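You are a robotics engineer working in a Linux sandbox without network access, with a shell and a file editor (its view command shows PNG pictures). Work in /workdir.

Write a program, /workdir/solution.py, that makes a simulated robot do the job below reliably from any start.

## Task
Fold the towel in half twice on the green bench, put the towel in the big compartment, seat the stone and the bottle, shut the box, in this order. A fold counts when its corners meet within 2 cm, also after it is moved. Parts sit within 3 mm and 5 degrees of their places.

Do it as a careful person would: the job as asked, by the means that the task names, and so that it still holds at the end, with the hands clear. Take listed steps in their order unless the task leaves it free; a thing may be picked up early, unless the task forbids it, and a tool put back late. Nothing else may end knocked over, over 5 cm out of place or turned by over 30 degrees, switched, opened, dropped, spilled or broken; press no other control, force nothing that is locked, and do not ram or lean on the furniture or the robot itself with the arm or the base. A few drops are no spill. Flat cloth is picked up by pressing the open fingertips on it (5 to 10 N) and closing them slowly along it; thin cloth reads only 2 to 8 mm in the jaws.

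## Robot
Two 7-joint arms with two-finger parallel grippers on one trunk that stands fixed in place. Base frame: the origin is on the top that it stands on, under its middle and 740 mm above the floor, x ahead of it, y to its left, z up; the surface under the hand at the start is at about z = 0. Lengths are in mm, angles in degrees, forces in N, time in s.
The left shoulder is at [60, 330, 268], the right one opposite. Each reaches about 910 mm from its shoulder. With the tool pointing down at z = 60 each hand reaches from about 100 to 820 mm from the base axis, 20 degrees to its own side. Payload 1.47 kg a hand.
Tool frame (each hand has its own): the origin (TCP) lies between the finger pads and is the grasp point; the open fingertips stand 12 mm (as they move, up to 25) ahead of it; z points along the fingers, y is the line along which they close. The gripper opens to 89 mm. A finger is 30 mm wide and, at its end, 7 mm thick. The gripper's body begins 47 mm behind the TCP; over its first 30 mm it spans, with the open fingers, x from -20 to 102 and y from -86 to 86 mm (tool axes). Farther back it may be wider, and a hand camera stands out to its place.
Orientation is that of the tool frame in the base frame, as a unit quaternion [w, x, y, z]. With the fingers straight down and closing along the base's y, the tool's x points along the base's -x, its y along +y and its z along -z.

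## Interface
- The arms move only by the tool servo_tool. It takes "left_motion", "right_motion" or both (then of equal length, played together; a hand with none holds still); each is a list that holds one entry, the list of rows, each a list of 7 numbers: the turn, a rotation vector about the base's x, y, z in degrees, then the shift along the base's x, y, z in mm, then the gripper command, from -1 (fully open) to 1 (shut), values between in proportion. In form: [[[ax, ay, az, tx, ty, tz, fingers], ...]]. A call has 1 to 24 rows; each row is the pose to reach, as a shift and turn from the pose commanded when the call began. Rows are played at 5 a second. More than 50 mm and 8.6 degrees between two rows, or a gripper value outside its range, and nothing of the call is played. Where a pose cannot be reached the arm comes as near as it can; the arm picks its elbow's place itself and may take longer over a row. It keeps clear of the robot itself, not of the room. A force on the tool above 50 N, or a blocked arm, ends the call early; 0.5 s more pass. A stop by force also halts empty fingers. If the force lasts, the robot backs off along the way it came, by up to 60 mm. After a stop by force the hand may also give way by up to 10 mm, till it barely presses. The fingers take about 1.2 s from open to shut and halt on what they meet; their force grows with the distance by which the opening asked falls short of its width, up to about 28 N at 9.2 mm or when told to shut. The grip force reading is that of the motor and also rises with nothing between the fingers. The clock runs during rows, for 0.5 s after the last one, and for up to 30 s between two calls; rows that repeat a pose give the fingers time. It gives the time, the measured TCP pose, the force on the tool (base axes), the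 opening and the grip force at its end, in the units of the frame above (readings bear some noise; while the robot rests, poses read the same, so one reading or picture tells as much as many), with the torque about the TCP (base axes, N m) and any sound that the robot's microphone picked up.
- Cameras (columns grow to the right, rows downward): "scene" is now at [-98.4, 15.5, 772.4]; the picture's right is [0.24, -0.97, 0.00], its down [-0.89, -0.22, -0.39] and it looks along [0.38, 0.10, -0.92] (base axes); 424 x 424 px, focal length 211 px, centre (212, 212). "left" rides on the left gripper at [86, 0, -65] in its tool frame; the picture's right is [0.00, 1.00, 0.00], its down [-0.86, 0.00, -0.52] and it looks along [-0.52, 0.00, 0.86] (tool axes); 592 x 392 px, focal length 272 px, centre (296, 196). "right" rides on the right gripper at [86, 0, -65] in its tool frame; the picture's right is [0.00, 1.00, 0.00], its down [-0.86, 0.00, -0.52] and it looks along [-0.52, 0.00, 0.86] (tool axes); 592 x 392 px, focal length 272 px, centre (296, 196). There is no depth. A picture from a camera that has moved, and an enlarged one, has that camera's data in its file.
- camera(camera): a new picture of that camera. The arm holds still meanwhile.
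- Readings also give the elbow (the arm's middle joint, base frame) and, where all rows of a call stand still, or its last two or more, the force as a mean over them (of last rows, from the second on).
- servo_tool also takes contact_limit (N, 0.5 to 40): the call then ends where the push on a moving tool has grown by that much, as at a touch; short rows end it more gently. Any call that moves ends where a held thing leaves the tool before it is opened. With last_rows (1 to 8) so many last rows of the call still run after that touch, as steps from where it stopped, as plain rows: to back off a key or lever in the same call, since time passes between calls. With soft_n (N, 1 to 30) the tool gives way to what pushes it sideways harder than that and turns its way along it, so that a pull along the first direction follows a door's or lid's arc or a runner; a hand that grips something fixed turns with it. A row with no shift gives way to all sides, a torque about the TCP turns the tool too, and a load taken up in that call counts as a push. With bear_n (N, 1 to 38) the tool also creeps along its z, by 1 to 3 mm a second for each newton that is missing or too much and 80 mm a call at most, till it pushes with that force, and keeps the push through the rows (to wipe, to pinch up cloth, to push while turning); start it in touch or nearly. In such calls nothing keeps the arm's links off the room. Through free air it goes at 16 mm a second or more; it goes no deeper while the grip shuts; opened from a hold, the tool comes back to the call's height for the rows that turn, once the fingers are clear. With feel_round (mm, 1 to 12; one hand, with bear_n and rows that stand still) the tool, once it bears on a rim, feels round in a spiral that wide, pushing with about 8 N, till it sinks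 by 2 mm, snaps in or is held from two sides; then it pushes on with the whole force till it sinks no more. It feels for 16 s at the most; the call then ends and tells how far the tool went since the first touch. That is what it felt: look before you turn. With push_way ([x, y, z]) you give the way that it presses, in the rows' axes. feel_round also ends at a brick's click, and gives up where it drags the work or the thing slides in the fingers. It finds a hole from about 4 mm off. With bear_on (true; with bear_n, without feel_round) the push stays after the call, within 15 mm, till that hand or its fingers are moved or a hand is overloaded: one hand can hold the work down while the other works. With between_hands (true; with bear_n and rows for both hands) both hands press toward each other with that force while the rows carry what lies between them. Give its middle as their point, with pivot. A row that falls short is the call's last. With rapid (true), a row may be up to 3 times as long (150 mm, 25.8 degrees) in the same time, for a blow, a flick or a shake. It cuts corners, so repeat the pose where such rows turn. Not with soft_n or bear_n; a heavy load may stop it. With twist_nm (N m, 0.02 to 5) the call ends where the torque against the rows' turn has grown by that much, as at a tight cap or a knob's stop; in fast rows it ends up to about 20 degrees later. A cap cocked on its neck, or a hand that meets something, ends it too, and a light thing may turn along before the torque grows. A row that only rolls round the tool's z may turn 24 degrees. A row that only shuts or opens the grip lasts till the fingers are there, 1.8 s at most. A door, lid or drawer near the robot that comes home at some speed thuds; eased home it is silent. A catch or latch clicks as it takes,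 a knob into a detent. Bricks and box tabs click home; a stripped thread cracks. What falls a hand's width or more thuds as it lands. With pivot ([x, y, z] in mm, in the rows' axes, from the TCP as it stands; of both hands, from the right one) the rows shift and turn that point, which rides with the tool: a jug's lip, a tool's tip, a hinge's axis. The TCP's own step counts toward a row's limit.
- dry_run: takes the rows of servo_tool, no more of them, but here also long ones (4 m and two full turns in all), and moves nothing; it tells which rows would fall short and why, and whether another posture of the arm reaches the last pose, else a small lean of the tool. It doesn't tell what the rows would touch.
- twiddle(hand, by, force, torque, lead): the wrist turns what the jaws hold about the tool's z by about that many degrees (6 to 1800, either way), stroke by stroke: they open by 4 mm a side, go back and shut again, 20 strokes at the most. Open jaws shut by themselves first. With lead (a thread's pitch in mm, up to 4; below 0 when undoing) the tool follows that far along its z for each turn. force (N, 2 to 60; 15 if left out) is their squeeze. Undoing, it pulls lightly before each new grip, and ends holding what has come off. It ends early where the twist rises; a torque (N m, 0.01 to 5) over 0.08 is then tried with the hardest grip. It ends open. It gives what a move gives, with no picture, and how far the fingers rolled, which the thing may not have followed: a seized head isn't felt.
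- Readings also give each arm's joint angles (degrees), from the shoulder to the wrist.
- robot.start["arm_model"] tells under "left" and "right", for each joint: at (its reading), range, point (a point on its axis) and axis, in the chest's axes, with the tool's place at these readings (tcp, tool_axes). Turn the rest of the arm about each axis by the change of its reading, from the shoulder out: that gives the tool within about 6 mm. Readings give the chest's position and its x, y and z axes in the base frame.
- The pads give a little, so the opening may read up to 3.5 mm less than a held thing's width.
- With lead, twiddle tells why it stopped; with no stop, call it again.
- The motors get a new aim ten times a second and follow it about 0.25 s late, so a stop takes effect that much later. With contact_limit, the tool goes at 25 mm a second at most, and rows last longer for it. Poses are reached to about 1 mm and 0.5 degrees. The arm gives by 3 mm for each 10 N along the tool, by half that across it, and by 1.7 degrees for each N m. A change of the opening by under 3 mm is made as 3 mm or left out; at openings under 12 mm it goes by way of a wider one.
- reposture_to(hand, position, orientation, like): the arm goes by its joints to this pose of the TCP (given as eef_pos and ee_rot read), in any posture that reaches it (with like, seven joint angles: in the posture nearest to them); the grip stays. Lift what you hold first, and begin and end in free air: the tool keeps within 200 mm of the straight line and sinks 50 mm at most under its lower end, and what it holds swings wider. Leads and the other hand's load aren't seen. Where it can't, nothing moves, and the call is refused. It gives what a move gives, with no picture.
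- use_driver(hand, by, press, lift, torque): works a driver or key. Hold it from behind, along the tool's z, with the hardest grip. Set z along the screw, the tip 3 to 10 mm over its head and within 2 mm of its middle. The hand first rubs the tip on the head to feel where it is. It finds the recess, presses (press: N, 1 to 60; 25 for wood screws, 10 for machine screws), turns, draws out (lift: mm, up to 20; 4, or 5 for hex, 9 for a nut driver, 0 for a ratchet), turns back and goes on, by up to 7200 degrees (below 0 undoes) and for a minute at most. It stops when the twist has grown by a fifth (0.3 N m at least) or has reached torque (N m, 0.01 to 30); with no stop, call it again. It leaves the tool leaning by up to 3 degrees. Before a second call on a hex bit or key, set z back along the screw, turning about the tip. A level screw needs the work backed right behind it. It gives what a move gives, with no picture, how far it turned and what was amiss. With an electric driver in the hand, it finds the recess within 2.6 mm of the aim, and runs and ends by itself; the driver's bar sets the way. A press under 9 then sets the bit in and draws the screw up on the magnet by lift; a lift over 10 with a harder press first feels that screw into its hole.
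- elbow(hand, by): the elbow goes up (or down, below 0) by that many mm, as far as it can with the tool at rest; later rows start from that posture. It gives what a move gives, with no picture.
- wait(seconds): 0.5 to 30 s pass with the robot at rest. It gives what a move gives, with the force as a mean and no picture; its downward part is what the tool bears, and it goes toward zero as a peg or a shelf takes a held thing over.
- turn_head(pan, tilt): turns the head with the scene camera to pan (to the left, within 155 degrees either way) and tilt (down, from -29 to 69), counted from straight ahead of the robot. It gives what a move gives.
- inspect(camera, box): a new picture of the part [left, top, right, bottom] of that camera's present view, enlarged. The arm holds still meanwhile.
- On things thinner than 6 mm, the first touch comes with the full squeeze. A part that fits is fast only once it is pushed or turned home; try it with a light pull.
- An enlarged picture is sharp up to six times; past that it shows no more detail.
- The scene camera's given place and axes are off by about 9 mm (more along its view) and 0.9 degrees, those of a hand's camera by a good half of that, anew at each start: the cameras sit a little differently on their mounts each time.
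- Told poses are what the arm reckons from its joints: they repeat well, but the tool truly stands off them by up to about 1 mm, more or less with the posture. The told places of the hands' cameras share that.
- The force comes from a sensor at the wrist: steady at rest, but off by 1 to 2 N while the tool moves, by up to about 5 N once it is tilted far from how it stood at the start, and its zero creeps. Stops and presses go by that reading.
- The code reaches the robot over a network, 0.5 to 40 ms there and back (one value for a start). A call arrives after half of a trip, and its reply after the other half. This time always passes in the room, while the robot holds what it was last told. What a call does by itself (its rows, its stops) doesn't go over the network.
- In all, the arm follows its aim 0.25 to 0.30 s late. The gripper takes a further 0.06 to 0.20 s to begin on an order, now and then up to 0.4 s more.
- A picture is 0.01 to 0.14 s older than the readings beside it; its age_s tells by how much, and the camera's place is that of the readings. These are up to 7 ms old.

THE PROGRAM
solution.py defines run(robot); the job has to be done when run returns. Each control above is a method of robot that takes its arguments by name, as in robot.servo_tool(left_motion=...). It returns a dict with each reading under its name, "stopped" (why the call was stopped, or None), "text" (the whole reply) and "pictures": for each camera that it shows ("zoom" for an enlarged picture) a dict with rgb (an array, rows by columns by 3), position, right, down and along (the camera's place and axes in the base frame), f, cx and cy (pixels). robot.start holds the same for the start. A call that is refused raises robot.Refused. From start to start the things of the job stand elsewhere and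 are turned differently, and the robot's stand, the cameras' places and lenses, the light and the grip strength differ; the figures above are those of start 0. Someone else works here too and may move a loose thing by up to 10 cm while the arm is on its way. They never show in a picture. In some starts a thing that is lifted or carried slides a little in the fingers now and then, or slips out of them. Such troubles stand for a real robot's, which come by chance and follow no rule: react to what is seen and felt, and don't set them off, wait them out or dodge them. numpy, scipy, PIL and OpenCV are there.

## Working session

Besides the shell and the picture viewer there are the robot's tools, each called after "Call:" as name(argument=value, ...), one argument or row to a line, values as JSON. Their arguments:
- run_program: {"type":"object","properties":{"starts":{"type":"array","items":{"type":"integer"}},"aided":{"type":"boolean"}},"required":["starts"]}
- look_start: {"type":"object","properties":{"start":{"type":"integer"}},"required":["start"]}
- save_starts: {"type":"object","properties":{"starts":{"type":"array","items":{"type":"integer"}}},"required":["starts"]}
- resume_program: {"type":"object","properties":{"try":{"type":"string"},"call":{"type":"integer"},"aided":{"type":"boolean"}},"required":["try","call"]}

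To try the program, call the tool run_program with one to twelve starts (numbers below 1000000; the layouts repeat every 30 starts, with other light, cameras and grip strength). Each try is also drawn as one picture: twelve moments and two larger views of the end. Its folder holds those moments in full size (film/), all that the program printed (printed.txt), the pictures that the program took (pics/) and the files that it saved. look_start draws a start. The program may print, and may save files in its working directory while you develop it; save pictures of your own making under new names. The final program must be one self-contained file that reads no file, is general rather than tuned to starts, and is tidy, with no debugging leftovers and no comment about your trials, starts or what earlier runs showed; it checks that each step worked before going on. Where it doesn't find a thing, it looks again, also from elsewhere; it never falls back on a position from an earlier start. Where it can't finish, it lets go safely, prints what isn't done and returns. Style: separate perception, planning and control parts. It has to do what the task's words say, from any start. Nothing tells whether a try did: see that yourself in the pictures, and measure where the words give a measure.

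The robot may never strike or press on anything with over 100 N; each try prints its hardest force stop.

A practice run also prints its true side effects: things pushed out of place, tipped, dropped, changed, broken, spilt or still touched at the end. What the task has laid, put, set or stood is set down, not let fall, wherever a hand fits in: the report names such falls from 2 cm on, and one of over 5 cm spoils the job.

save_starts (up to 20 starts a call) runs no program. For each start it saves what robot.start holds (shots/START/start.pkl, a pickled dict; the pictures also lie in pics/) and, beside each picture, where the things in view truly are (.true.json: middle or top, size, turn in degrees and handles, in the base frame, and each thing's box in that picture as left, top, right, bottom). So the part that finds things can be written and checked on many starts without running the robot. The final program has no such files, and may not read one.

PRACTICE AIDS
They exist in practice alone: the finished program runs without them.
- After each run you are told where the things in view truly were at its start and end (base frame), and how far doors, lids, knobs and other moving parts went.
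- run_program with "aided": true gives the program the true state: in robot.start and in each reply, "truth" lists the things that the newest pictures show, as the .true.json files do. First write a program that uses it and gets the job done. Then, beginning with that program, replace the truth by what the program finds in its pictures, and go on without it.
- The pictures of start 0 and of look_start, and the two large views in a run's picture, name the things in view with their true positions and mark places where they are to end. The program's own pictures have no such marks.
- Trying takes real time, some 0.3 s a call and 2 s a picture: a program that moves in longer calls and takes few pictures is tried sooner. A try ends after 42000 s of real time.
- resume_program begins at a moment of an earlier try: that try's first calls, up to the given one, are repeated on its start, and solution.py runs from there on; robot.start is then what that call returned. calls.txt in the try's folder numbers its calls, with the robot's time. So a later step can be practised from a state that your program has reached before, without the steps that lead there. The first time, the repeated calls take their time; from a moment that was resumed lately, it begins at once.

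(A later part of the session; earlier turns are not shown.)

View /workdir/dev/m.png

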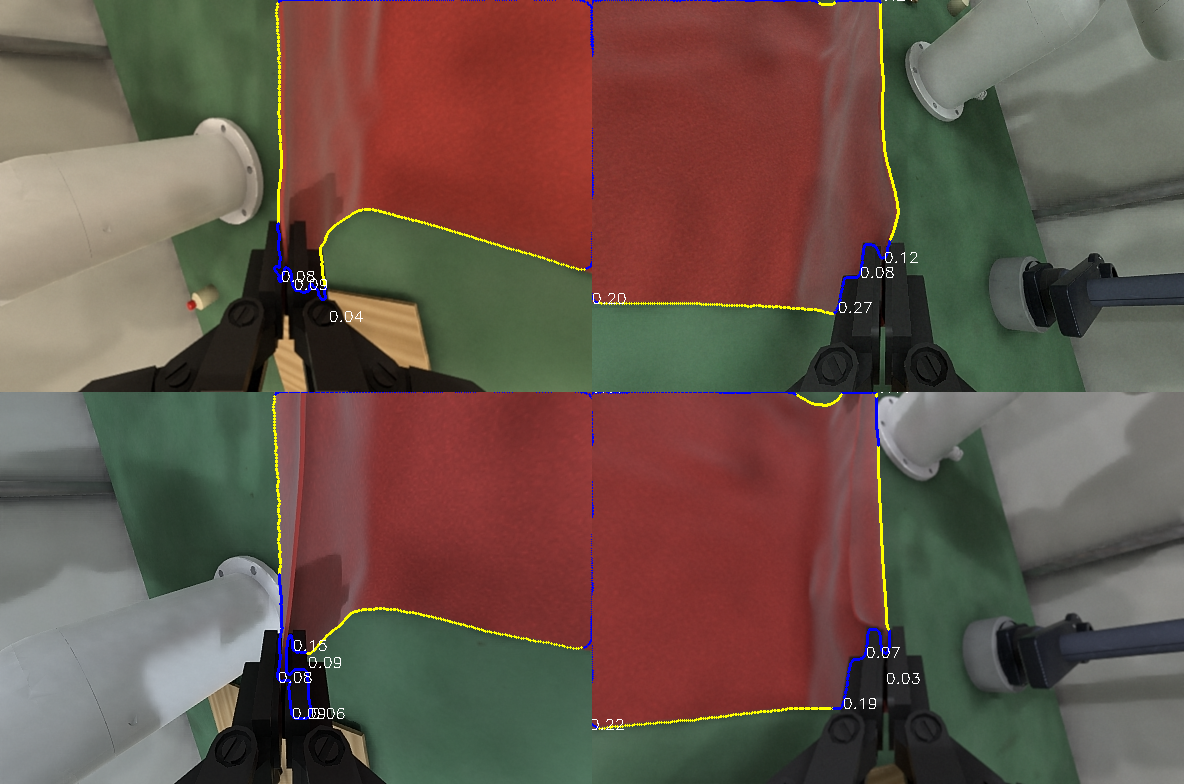

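```bash
cd /workdir && cat src/i_unfurl.py; grep -n "note(\|tw(\|peek\|stash" src/[a-h]_*.py src/i_parts.py | cut -c1-140
```

```text
class Unfurler:
    """Gets a pinched towel to hang from two neighbouring corners, each held by its faces."""

    ENTRY, END, DEPTH, GAP = 25.0, 270.0, 16.0, 5.0
    OPENINGS, SWINGS = (50.0, 36.0, 64.0), (0.0, 30.0, 15.0)

    def __init__(self, place, meeting):
        self.place, self.arms, self.eyes, self.meeting = place, place.arms, place.eyes, meeting
        self.runner, self.holder = meeting.runner, meeting.holder

    def _move(self, goals, step=25.0, settle=1, **options):
        return self.arms.move(goals, step, settle, lenient=True, **options)

    def _check_grip(self, hand):
        if not self.arms.holds_cloth(hand):
            raise Trouble("the towel is not in the fingers")

    def _clamp(self, hand):
        """Shuts a hand, a second time if it halts on a twist of the cloth. Returns whether it holds a single layer."""
        arms = self.arms
        for again in (False, True):
            if again:
                arms.grip({hand: 14.0}, rows=2)
            arms.play({hand: [arms.aim[hand]] * 2}, {hand: 0.0}, lenient=True)
            if arms.width(hand) < 3.6:
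                break
        note("clamp", hand, arms.width(hand))
        return arms.holds_cloth(hand) and arms.width(hand) < 2.3

    def _side_view(self):
        tool = self.arms.pose(self.runner)
        return self.eyes.enlarge("scene", tool.outward(cuboid(250, 2, -110, 140))), tool

    def _take_corner(self, opening):
        """Turns the pinch level, so that the corner stands out from it, and shuts the holder on it. Returns whether it is caught."""
        arms, place, meeting, runner, holder = self.arms, self.place, self.meeting, self.runner, self.holder
        place.steer(runner, meeting.offering(0.0, 25.0))
        self._move({runner: meeting.offering(0.0)})
        self._check_grip(runner)
        arms.grip({holder: opening})
        place.steer(holder, meeting.taking(90.0))
        peek("offer", meeting)
        self._move({holder: meeting.taking(0.0)}, 15.0)
        peek("around", meeting)
        arms.grip({holder: 14.0}, rows=4)
        if self._clamp(holder):
            return True
        self._withdraw(holder)
        return False

    def _withdraw(self, hand):
        self.arms.grip({hand: 50.0}, rows=3)
        self._move({hand: self.arms.aim[hand].shifted(-90 * self.arms.aim[hand].axes[:, 2])}, 20.0, settle=0)

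    def _narrow(self, gap):
        """Brings the runner's pads so near each other that the cloth slides between them."""
        self.arms.grip({self.runner: gap}, rows=4)
        if self.arms.width(self.runner) < gap - 0.5:
            self.arms.grip({self.runner: 2 * gap - self.arms.width(self.runner)})
        if self.arms.width(self.runner) > gap + 3:
            note("entered jam", self.arms.width(self.runner))
            raise Trouble("the hem of the towel stands across the fingers")

    def _run_down(self):
        """Runs down the hem, steering so that it stays well between the pads, and shuts on its end. Returns its depth there."""
        gauge, out = None, -14.0
        self._move({self.runner: self.meeting.running(out, self.ENTRY)}, 15.0)
        self._narrow(self.GAP)
        note("entered", self.arms.width(self.runner))
        log = []
        for length in np.linspace(self.ENTRY, self.END, 9)[1:]:
            out = min(out + 3.0, length / 2)
            goal = {self.runner: self.meeting.running(out, np.sqrt(length ** 2 - out ** 2))}
            if self._move(goal, 10.0, contact_limit=4.0):
                log.append("snag")
                self.arms.grip({self.runner: 11.0}, rows=2)
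                if self._move(goal, 10.0, contact_limit=4.0):
                    note("lost", *log)
                    raise Trouble("the hem of the towel is caught in the fingers")
                self._narrow(self.GAP)
            self._check_grip(self.holder)
            sight = self._side_view()
            gauge = gauge or HemGauge(*sight)
            depth = gauge.depth(*sight)
            log.append(f"{out:.0f}:{depth:.0f}" + f"({gauge.fit:.2f} {gauge.row} {gauge.column})" * (not log))
            if depth < 4.0:
                note("lost", *log)
                raise Trouble("the hem of the towel was lost")
            out += np.clip(depth - self.DEPTH, -10.0, 15.0)
        note("ran", *log)
        if not self._clamp(self.runner):
            raise Trouble("the second corner of the towel was not caught")
        return depth

    def _reach_second_corner(self, swing):
        self._check_grip(self.holder)
        self._withdraw(self.runner)
        self.place.steer(self.holder, self.meeting.holding(swing))
        self.place.steer(self.runner, self.meeting.running(130.0, 30.0))
        self.arms.wait(0.5)
        peek("hang", self.meeting)
        return self._run_down()

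    def unfurl(self):
        """Returns how deep the runner holds the hem."""
        self.eyes.turn_head(self.meeting.top[1] / 8, 46.0)
        if not any(self._take_corner(opening) for opening in self.OPENINGS):
            raise Trouble("the corner of the towel was not caught")
        swings = iter(self.SWINGS)
        depth = persist(lambda: self._reach_second_corner(next(swings)), len(self.SWINGS))
        peek("ran", self.meeting)
        return depth

    def give_up(self):
        """Leaves the towel hanging from one hand. Returns that hand."""
        keeper = self.holder if self.arms.holds_cloth(self.holder) else self.runner
        if norm(self.arms.aim[other(keeper)].point[:2] - self.meeting.top[:2]) < 160:
            self._withdraw(other(keeper))
        self.place.rest(other(keeper))
        self._check_grip(keeper)
        return keeper
src/g_strokes.py:280:    note("folded?", excess, towel.area / size.prod())
src/h_control.py:216:        if len(route) > 2: note("STEER detour", hand, np.round(route))
src/h_control.py:298:    def _note(self, views, names):
src/h_control.py:316:            self._note(views, [name for name in names if name not in self.things])
src/h_control.py:379:        self._note(views, [name for name in SEATS if name not in self.things])
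src/i_parts.py:71:            note("SLID", slide)
src/i_parts.py:92:        note("box again", box.centre - known.centre, box.yaw - known.yaw)
src/i_parts.py:102:            note("high", height, arms.force(hand), self.held.pose.point - goal.point)
```

```bash
cd /workdir && ls && wc -l src/* && cat dev/build.py && cat dev/b.sh && cat dev/chk.py && ls dev
```

```text
dev
pics
runs
shots
solution.py
src
src_v1
src_v2
src_v3
src_v4
src_v5
src_v6
src_v7
start0
   251 src/a_head.py
   105 src/b_view.py
   285 src/c_edges.py
   200 src/d_towel.py
   142 src/e_arm.py
    99 src/f_route.py
   142 src/g_parts.py
   622 src/g_strokes.py
   404 src/h_control.py
   191 src/i_parts.py
   123 src/i_unfurl.py
   396 src/j_folder.py
    34 src/k_job.py
  2994 total
import glob,sys
src=''.join(open(f).read() for f in sorted(glob.glob('/workdir/src/[a-z]_*.py')))
open('/workdir/dev/lib.py','w').write(src)
if len(sys.argv)>1:
    extra='' if sys.argv[1]=='final' else ''.join('\n\n'+open(f).read() for f in sys.argv[1:])
    open('/workdir/solution.py','w').write(src+extra)
python3 dev/build.py dev/tail.py dev/hooks.py "$@"
import ast,builtins,sys,symtable
src=open('/workdir/solution.py').read(); top=symtable.symtable(src,'s','exec')
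defined={s.get_name() for s in top.get_symbols() if s.is_assigned() or s.is_imported() or s.is_namespace()}|set(dir(builtins))
used=set()
def walk(t):
    for s in t.get_symbols():
        if s.is_global() and s.is_referenced():
            used.add(s.get_name())
            if s.get_name() not in defined: print('undefined',s.get_name(),'in',t.get_name())
    for c in t.get_children(): walk(c)
walk(top)
if len(sys.argv)>1: print('unused',sorted(defined-used-set(dir(builtins))))
__pycache__
air.py
air0.py
all.py
b.sh
bite.py
bite2.py
build.py
calib.py
calib2.py
calib3.py
calib4.py
cat.py
chk.py
cloth.py
colors.py
course9.pkl
cs.py
cu.py
data
e1.py
e10.py
e11.py
e12.py
e2.py
e20.py
e21.py
e22.py
e23.py
e24.py
e3.py
e30.py
e31.py
e32.py
e33.py
e34.py
e35.py
e36.py
e37.py
e38.py
e39.py
e4.py
e40.py
e41.py
e42.py
e43.py
e44.py
e45.py
e46.py
e47.py
e48.py
e49.py
e5.py
e50.py
e51.py
e52.py
e53.py
e54.py
e55.py
e6.py
e60.py
e61.py
e62.py
e63.py
e64.py
e65.py
e66.py
e67.py
e68.py
e69.py
e7.py
e70.py
e71.py
e72.py
e73.py
e74.py
e8.py
e9.py
ed.py
edge1.py
en.py
fa.py
fake.py
fb.py
feas.py
fl.py
fp.py
fq.py
fs.py
heap.py
hk.py
ho.py
hooks.py
iklog.pkl
iktest.py
kn.py
last.sh
lg.sh
lib.py
logs.sh
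m.png
m1.png
m2.png
maps.png
maps.py
maps2.py
mont.py
nop.py
off.py
ortho.py
p1.py
p2.py
pe.py
pl1.py
pr.py
queue.json
res.py
rigid.py
sa.py
sc1.py
seen.py
sh.py
show.py
side.py
space.py
st1.py
st2.py
st3.py
stow.py
survey.py
survey0.png
survey1.png
sv.py
t1.py
t2.py
t3.py
t4.py
t5.py
t6.py
t7.py
tail.py
towels.png
tr0.py
tr1.py
tr2.py
tr3.py
truth.py
tw0.py
tw1.py
tw2.py
var.py
views.py
vs.py
x1.py
x2.py
xl2.py
xlib.py
zv.py
zz.py
```

```bash
cd /workdir && cat src/j_folder.py
```

```text
class Folder:
    """Handles the towel. `stroke` is the last one that laid it down, at the frame `station`; that is None once its folds are spoilt."""

    FOUR_LAYERS, TIP_REACHES = (3.75, 8.0), ((14.5, 14.5), (18.5, 9.0), (9.0, 18.5))
    JAMS = {"flip": 8.4, "stow": 9.5}

    def __init__(self, place, packer):
        self.place, self.arms, self.eyes, self.packer = place, place.arms, place.eyes, packer
        self.planner = StrokePlanner(place.room, place.things["box"])
        self.stance = self.state = self.stroke = self.station = self.middle = None
        self.failed_bites, self.shifts_made, self.bare = [], 0, 0.0

    @property
    def hands(self):
        return [jaw.hand for jaw in self.stance]

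    @property
    def joints(self):
        return {hand: self.arms.joints(hand) for hand in self.hands}

    @property
    def holding(self):
        return [self.arms.holds_cloth(hand) for hand in self.hands]

    @property
    def loose(self):
        return {name: thing.prism for name, thing in self.place.things.items() if name in SEATS}

    def _check_grip(self):
        if not all(self.holding):
            raise Trouble("the towel is not in the fingers")

    def _see(self, hand):
        return Towel([self.eyes.look(hand)], self.place.bench)

    def _play(self, states, openings=None, **options):
        openings = [self.arms.opening[self.hands[0]]] * len(states) if openings is None else openings
        paths = {jaw.hand: [jaw.pose(state[index], max(opening, 3.0)) for state, opening in zip(states, openings)]
                 for index, jaw in enumerate(self.stance)}
        touched = self.arms.play(paths, dict.fromkeys(paths, openings), lenient=True, **options)
        self.state = states[-1].copy()
        return touched

    def _glide(self, states, step, settle=0, **options):
        return self._play([*glide([self.state, *states], step), *[states[-1]] * settle], **options)

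    def _at_height(self, height):
        return np.c_[self.state[:, :3], np.full(len(self.state), height), self.state[:, 4]]

    def _tip_height(self):
        return self.arms.pose(self.hands[0]).outward([0, 0, tip_length(0.0)])[2]

    def _choose(self, holds):
        """The best course for one of the holds, with the loose things taken out of its way."""
        place = self.place
        covered = [name for name, prism in self.loose.items() if place.towel.depth_inside(prism.centre) > 0]
        spots = self.failed_bites + [self.loose[name].centre for name in covered] * 3
        holds = [replace(hold, cost=hold.cost + 25 * sum(norm(bite[:2] - spot) < 35 for bite in hold.bites for spot in spots))
                 for hold in holds]
        for course in self.planner.courses(holds, place.towel, self.loose, self.shifts_made):
            approach = plan_approach(course, place.room.without(*SEATS))
            if approach is not None:
                for name in SEATS:
                    if name not in covered:
                        self._clear(name, course)
                return course, approach
        raise Trouble("the hands do not get at the towel")

    def _clear(self, name, course):
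        place = self.place
        berth = BERTH[name] if course.stroke.kind in ("spread", "pinch") else BERTH[name] / 4
        for _ in range(6):
            if name not in place.things or course.sweeps(place.towel, place.things[name].prism.lattice(15)).min() > berth:
                return
            with contextlib.suppress(Trouble):
                place.measure(name)
                self.packer.put_aside(name, lambda thing: plan_parking(thing, course, place.towel, place.room))

    def _touch(self, frames, rub, floor=0.0):
        """Brings the fingertips down on the cloth. Returns the force and the moment on the hand just before."""
        self._glide([rub.state(frames, rub.first, floor + 44.0)], 20.0, settle=3)
        idle = self.arms.load(self.hands[0])
        self._glide([rub.state(frames, rub.first, floor + 4.0)], 6.0, contact_limit=6.0)
        if (self.arms.pose(self.hands[0]).point - self.stance[0].pose(self.state[0], rub.first).point)[2] > 14:
            raise Trouble("the fingers met something under the towel")
        return idle

    def _level(self, frames, rub, idle):
        """Tilts a jaw till both of its fingers press. Returns the rub with that tilt."""
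        for _ in range(4):
            self._play([rub.state(frames, rub.first, 2.0)] * 4, bear_n=rub.force)
            force, moment = self.arms.load(self.hands[0]) - idle
            moment = moment + np.cross(tip_length(rub.first) * UP, force)
            on_heel = moment[:2] @ left_of(direction(frames[0, 2])) / max(force[2], 2.0) / (rub.first / 2 + 3.5)
            note("level", rub.trim, on_heel, force[2])
            if abs(on_heel) < 0.4:
                break
            rub = replace(rub, trim=rub.trim - np.degrees(0.6 * np.clip(on_heel, -1.2, 1.2) / (rub.first + 7)))
        return rub

    def _rub(self, frames, rub, floor=0.0):
        self._play([rub.state(frames, opening, floor + 4.0) for opening in rub.openings], rub.openings, bear_n=rub.force)

    def _hover(self, frame, rub, height):
        self._glide([rub.state(frame[None], rub.first, height)], 30.0)
        self._play([self.state], [rub.first])

    def _wipe(self, frame, rub, floor=0.0):
        """Pins the cloth with one finger and strokes it flat with the other."""
        self._hover(frame, rub, 70.0)
        self._touch(frame[None], rub, floor + 2.0)
        self._rub(frame[None], rub, floor + 2.0)
        self._glide([self._at_height(90.0)], 20.0)

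    def _feel(self, frame, floor):
        """Pats a spot with the shut fingertips. Returns how far over the height `floor` they come to rest."""
        over = PAT.state(frame[None], 0.0, floor + 24.0)
        self._glide([PAT.state(frame[None], 0.0, self.state[0, 3]), over], 20.0, settle=2)
        self._glide([self._at_height(floor + 4.0)], 6.0, contact_limit=4.0)
        self._play([self._at_height(self._tip_height())] * 7, bear_n=PAT.force)
        height = self._tip_height() - floor
        self._glide([over], 20.0)
        return height

    def _find_stack(self, stroke, guess, floor):
        """Looks at the four tips from over the cloth. Returns the stack's frame."""
        self._hover(placed(guess, 0.0, 75.0 * stroke.side * (self.stance[0].side != stroke.side)), PAT, 95.0)
        towel = Towel([self.eyes.look(self.hands[0])], self.place.bench, floor + 3.0, "box" if floor else "bench")
        return placed(towel.square_corner(*stroke.tips(towel.aligned(guess))), 0.0, 0.0, -45 * stroke.side)

    def _check_tips(self, stroke, stack, floor):
        """Feels whether all four layers reach to the stack's corner."""
        tw("tips", stack)
        layers = [self._feel(placed(stack, ahead - 7.0, stroke.side * (aside - 15.0)), floor) - self.bare for ahead, aside in self.TIP_REACHES]
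        self._glide([self._at_height(90.0)], 20.0); peek2("felt", self); tw("felt", stack); note("FELT", stroke.side, self.bare, *layers)
        meet = any(self.FOUR_LAYERS[0] < thickness < self.FOUR_LAYERS[1] for thickness in layers)
        self._glide([self._at_height(90.0)], 20.0)
        if not meet:
            self.station = None
            raise Trouble("the corners of the towel do not meet")

    def _aim_stow(self, course):
        """Checks both folds before the stack is taken up. Returns the frames for the bite."""
        stroke, guess = course.stroke, stack_at(course.carry[0][0], course.stroke)
        stack = self._find_stack(stroke, guess, 0.0)
        if norm(stack - guess) > 12:
            raise Trouble("the towel is not where it was")
        self.bare = self._feel(placed(stack, -16.0), 0.0)
        self._check_tips(stroke, stack, 0.0)
        bite = stroke.frames(stack, STACK_BITE[0])[0]
        self._hover(bite, BITES["stow"], 75.0)
        return placed(bite, np.median(self._see(self.hands[0]).edge(bite, (-15, 15))[:, 0]) + STACK_BITE[0])[None]

    def _aim_pinch(self, course):
        """Looks at the corner from just over it. Returns the frames for the pinch."""
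        bite, way = course.carry[0][0, :3], course.stroke.side
        tip = placed(bite, -PINCH_ROOM, -way * PINCH_INSET, 45 * way)
        corner = self._see(self.hands[0]).corner_near(tip[:2], tip[2], 15.0)
        if corner is None:
            raise Trouble("the towel is not where it was")
        frame = next(hold.bites[0] for hold in pinching_holds(corner.frame, corner.spread) if hold.stroke == course.stroke)
        tw(f"pinch {corner.point - tip[:2]} {corner.spread:.0f} {wrap(frame[2] - bite[2]):.0f}", frame)
        return np.r_[frame[:2], bite[2] + wrap(frame[2] - bite[2])][None]

    def _take_hold(self, course, approach):
        arms, place, rub, (jaw,) = self.arms, self.place, BITES[course.stroke.kind], course.stance
        place.rest(other(jaw.hand))
        place.rise(jaw.hand)
        arms.grip({jaw.hand: rub.first})
        place.go(jaw.hand, approach)
        self.stance, self.state = course.stance, course.carry[0] + [0, 0, 0, 75.0, 0]
        arms.move({jaw.hand: jaw.pose(self.state[0], rub.first)}, step=20.0, settle=1)
        aim = {"pinch": self._aim_pinch, "stow": self._aim_stow}.get(course.stroke.kind)
        frames = aim(course) if aim else course.carry[0][:, :3]
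        idle = self._touch(frames, rub)
        if not place.towel.is_seen_by(self.eyes.look(jaw.hand)):
            raise Trouble("the towel is not where it was")
        if course.stroke is not SHIFT:
            self._bite(course.stroke.kind, frames, self._level(frames, rub, idle) if course.stroke.kind in self.JAMS else rub)

    def _bite(self, kind, frames, rub):
        """Rubs the cloth up between the fingers, and flat again if one layer jams them so that the others would slip."""
        self._rub(frames, rub)
        self._play([self.state] * 3)
        width = self.arms.width(self.hands[0])
        peek2("bitten", self); tw("bitten", frames[0])
        note("bitten", [(width, self.arms.reply[self.hands[0] + "_gripper_force"])])
        self._check_grip()
        if width > 20:
            raise Trouble("the fingers hold more than cloth")
        if width > self.JAMS.get(kind, 20) and len(self.failed_bites) < 3:
            self._play([rub.state(frames, opening) for opening in rub.openings[::-1]], rub.openings[::-1], bear_n=rub.force / 2)
            raise Trouble("the towel is jammed between the fingers")

    def _slide(self, course):
        """Slides the towel over the bench."""
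        start = course.carry[0][0, :3]
        self._play([self._at_height(2.0)] * 3, bear_n=6.0)
        self._glide(course.lay, 12.0, settle=1, bear_n=6.0)
        self.middle = moved(np.r_[self.place.towel.prism.centre, 0.0], start, course.station)[:2]
        self.station = None if self.station is None else moved(self.station, start, course.station)
        self.shifts_made += 1

    def _release(self, stroke):
        """Opens the jaws, rising so that a tilted one does not dig in, and lifts them off."""
        (opening, back, up), parts = stroke.release, np.linspace(0, 1, 11)[1:]
        rises = np.abs(np.sin(np.radians(self.state[0, 4]))) * opening / 2 * parts + up * parts ** 1.7
        self._play([np.c_[placed(self.state, -back * part), self.state[:, 3:] + (rise, 0.0)] for part, rise in zip(parts, rises)], opening * parts)
        self._glide([self._at_height(85.0)], 15.0)

    def _lift(self, course):
        """Lifts what was bitten; lays it back if a layer of the halved towel stays behind."""
        if course.stroke.kind == "flip":
            bite, way = course.carry[0][0, :3], course.carry[1:12]
            self._glide(way, 32.0, settle=2)
            patch = Rect(bite[:2], bite[2], (16.0, 16.0)).lattice(4)
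            behind = share_of(self.eyes.look(self.hands[0]), "towel", at_height(patch, 1.0))
            tw(f"peeled {behind:.2f}", bite)
            if behind > 0.5:
                self._glide(way[::-1], 24.0)
                self._play([BITES["flip"].state(bite[None], opening, 10.0) for opening in range(0, 56, 11)], range(0, 56, 11))
                raise Trouble("a layer of the towel stayed behind")
        else:
            self.station = None
        self._glide(course.carry[12 if course.stroke.kind == "flip" else 1:], 32.0, settle=2)

    def _spread(self, course):
        """Draws the hanging towel out over the bench."""
        self._glide(course.lay, 20.0, settle=1)
        self._check_grip()
        self._release(SPREAD)
        return SPREAD, course.station

    def _aim_halving(self, station):
        """The station that suits the corners on the bench, or None unless the hands' cameras show both lying flat."""
        sights = [self._see(hand) for hand in self.hands]
        corners = [next(filter(None, (towel.corner_near(tips[:2], tips[2], 80.0) for towel in towels)), None)
                   for tips, towels in zip(HALVE.tips(station), (sights, sights[::-1]))]
        note("resting", [c and (Rect(station[:2], station[2], (0, 0)).inward(c.point), round(c.spread), round(c.merit, 2)) for c in corners]); tw("resting", station)
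        if None in corners or abs(norm(corners[0].point - corners[1].point) - TOWEL_SIDE) > 12:
            return None
        left, right = (corner.point for corner in corners)
        return np.r_[(left + right) / 2, station[2] + wrap(heading(left_of(right - left)) - station[2])]

    def _stretch(self):
        """Moves the hands apart till the hem between them is taut. Returns how far apart they are then."""
        apart, tensions = at_height(unit(self.state[:, :2] - self.state[::-1, :2]), 0.0), []
        for _ in range(16):
            self._play([self.state + np.c_[1.25 * apart, np.zeros((2, 2))]] * 3)
            tensions.append(-np.mean([self.arms.force(hand) @ way for hand, way in zip(self.hands, apart)]))
            if tensions[-1] - min(tensions[-4:]) > 1.0:
                break
        note("SPAN", norm(self.state[0, :2] - self.state[1, :2]), np.round(tensions, 1))
        return norm(self.state[0, :2] - self.state[1, :2]) - 2.0

    def _spread_from_air(self, hand, top):
        """Draws out on the bench a towel that hangs from a hand near `top`."""
        jaw, state = Jaw(hand, SIDES[hand]), np.array([[*top[:2], 180.0, 420.0, 20.0]])
        self.place.steer(hand, jaw.pose(state[0]))
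        self.stance, self.state = (jaw,), state
        course = self.planner.onward(SPREAD, self.stance, [state], self.joints, self.loose, dread=20.0)
        if course is None:
            raise Trouble("there is no room to lay the towel down")
        self._lift(course)
        return self._spread(course)

    def _halve(self, pinch):
        """Lays the lower half on the bench and the held corners on its corners."""
        unfurler = Unfurler(self.place, pinch.meeting)
        try:
            depth = unfurler.unfurl()
        except Trouble:
            return self._spread_from_air(unfurler.give_up(), pinch.meeting.top)
        return self._halve2(pinch.sequel, pinch.meeting.runner, depth)

    def _halve2(self, course, runner, depth):
        stash(self, course, depth)
        self.stance, self.state = course.stance, course.carry[0]
        self.arms.move({jaw.hand: jaw.pose(state) for jaw, state in zip(self.stance, self.state)}, step=20.0, settle=2, lenient=True)
        inset = TOWEL_SIDE - HOLDER_GRIP[1] - self._stretch()
        grips = [(depth, inset) if hand == runner else HOLDER_GRIP for hand in self.hands]
        states = halving_states(course, course.station, grips)
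        self._glide([spanned(state, norm(states[0][0, :2] - states[0][1, :2])) for state in course.carry[1:-1]] + states[:1], 28.0, settle=5)
        peek2("hang", self)
        for tries_left in (2, 1, 0):
            self._glide(states[1:5], 22.0, settle=1)
            self._check_grip()
            peek2("lay", self)
            station = self._aim_halving(course.station)
            if station is not None or not tries_left:
                break
            self._glide([states[2], states[1] + [0, 0, 0, 40, 0]], 28.0, settle=5)
        station = course.station if station is None else station
        for key, step in ((5, 18.0), (6, 16.0), (7, 10.0)):
            self._glide([halving_states(course, station, grips)[key]], step, settle=1)
            self._check_grip()
            better = self._aim_halving(station) if key == 5 else None
            station = station if better is None else better
        peek2("down", self); tw("down", station)
        self._play([self.state] * 4, [5.0, 10.0, 14.0, 14.0])
        self._glide([np.c_[placed(self.state, -22.0), self.state[:, 3:] + (2.0, 0.0)]], 6.0)
        self._glide([self._at_height(70.0)], 15.0)
        peek2("off", self); tw("halved", station)
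        return HALVE, station

    def _flip(self, course):
        """Lays the held end on the other one, as far from its tips as it was bitten, and wipes it flat."""
        stroke, hand = course.stroke, self.hands[0]
        self._check_grip()
        end = np.r_[self._see(hand).square_corner(*stroke.tips(course.station))[:2], course.station[2]]
        short, (_, height, tilt) = (course.carry[0][0, :2] - course.station[:2]) @ direction(end[2]) + 29.0, stroke.way[-1]
        self._glide([stroke.state(placed(end, 0.0, -3.0 * stroke.side), -short - back, height + up, tilt) for back, up in ((15, 28), (0, 0))], 14.0, settle=1)
        self._check_grip()
        peek2("landed", self); tw("landed", end)
        self._release(stroke)
        peek2("released", self); tw("released", end)
        self._wipe(placed(end, -85.0, 45.0 * stroke.side), WIPES["flip"])
        peek2("flipped", self); tw("wiped", end)
        return stroke, placed(end, -stroke.length)

    def _stow(self, course):
        """Lays the stack in the box, draws it to its place, wipes it flat and checks its corners."""
        stroke, station = course.stroke, course.station
        self._check_grip()
        peek2("carried", self); tw("carried", self.state[0])
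        self._glide(course.lay, 16.0, settle=1)
        self._release(stroke)
        stack = self._find_stack(stroke, station, BOX_FLOOR)
        peek2("loosed", self); tw("loosed", station)
        if norm(stack - station) > 45:
            raise Trouble("the towel did not come down flat")
        self._wipe(placed(np.r_[stack[:2], station[2]], 83.0, 45.0 * stroke.side), WIPES["stow"], BOX_FLOOR)
        stack = self._find_stack(stroke, station, BOX_FLOOR)
        self._check_tips(stroke, stack, BOX_FLOOR)
        return stroke, station

    def let_go(self):
        """Opens the fingers close over whatever is under them and takes the hands up."""
        arms = self.arms
        if not self.stance:
            return
        hands, self.stance = [hand for hand in HANDS if hand in self.hands or arms.holds_cloth(hand)], None
        for hand in hands:
            if arms.holds_cloth(hand) and arms.aim[hand].point[2] > 60:
                with contextlib.suppress(Trouble):
                    arms.move({hand: arms.aim[hand].at(50.0)}, step=10.0, lenient=True, contact_limit=6.0)
        if min(arms.opening[hand] for hand in hands) < 30:
            arms.grip(dict.fromkeys(hands, 56.0), rows=4)
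        middle = np.mean([arms.aim[hand].point for hand in hands], axis=0)
        with contextlib.suppress(Trouble):
            arms.move({hand: arms.aim[hand].shifted(max(100 - middle[2], 1.0) * UP) for hand in hands}, step=20.0, lenient=True)
            arms.move({hand: arms.aim[hand].shifted(25 * UP + 20 * unit(arms.aim[hand].point - middle)) for hand in hands}, lenient=True)

    @property
    def stowed(self):
        return self.station is not None and self.stroke.kind == "stow"

    def check_inside(self):
        """Looks whether all of the towel lies in the compartment."""
        place = self.place
        compartment = compartment_of(place.measure("box"))
        towel = Towel([place.look_at(at_height(compartment.centre, 20.0))], place.bench, BOX_FLOOR + 5.0)
        note("INSIDE", compartment.distance(towel.outline).max(), towel.area)
        if compartment.distance(towel.outline).max() > 10:
            self.station = None

    def find_holds(self):
        """Looks at the towel. Returns the holds that take it further: to the next fold if the last one is good."""
        place, kind = self.place, self.stroke and self.stroke.kind
        near, self.middle = self.middle, None
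        towel = place.find_towel(near)
        if towel.overlaps(place.things["box"].prism):
            place.look_round(place.things["box"])
            self.planner = StrokePlanner(place.room, place.things["box"])
            return plucking_holds(towel)
        holds = folded_holds(towel, self.stroke, self.station) if self.station is not None and kind in ("halve", "flip") else []
        return holds or (plucking_holds(towel) if kind == "flip" else unfolding_holds(towel))

    def make(self, holds):
        """Makes the stroke of the best of these holds, or slides the towel to where it can be made."""
        course, approach = self._choose(holds)
        note("COURSE", course.stroke, course.stance, course.cost, course.carry[0][:, :3].round().tolist(), course.station)
        self.failed_bites += list(course.carry[0][:, :2])
        try:
            self._take_hold(course, approach)
            if course.stroke is SHIFT:
                self._slide(course)
            else:
                self._lift(course)
                self.stroke, self.station = {"pinch": self._halve, "flip": self._flip, "stow": self._stow, "spread": self._spread}[course.stroke.kind](course)
                self.middle, self.shifts_made = self.stroke.middle(self.station), 0
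            self.failed_bites = []
        finally:
            self.let_go()
```

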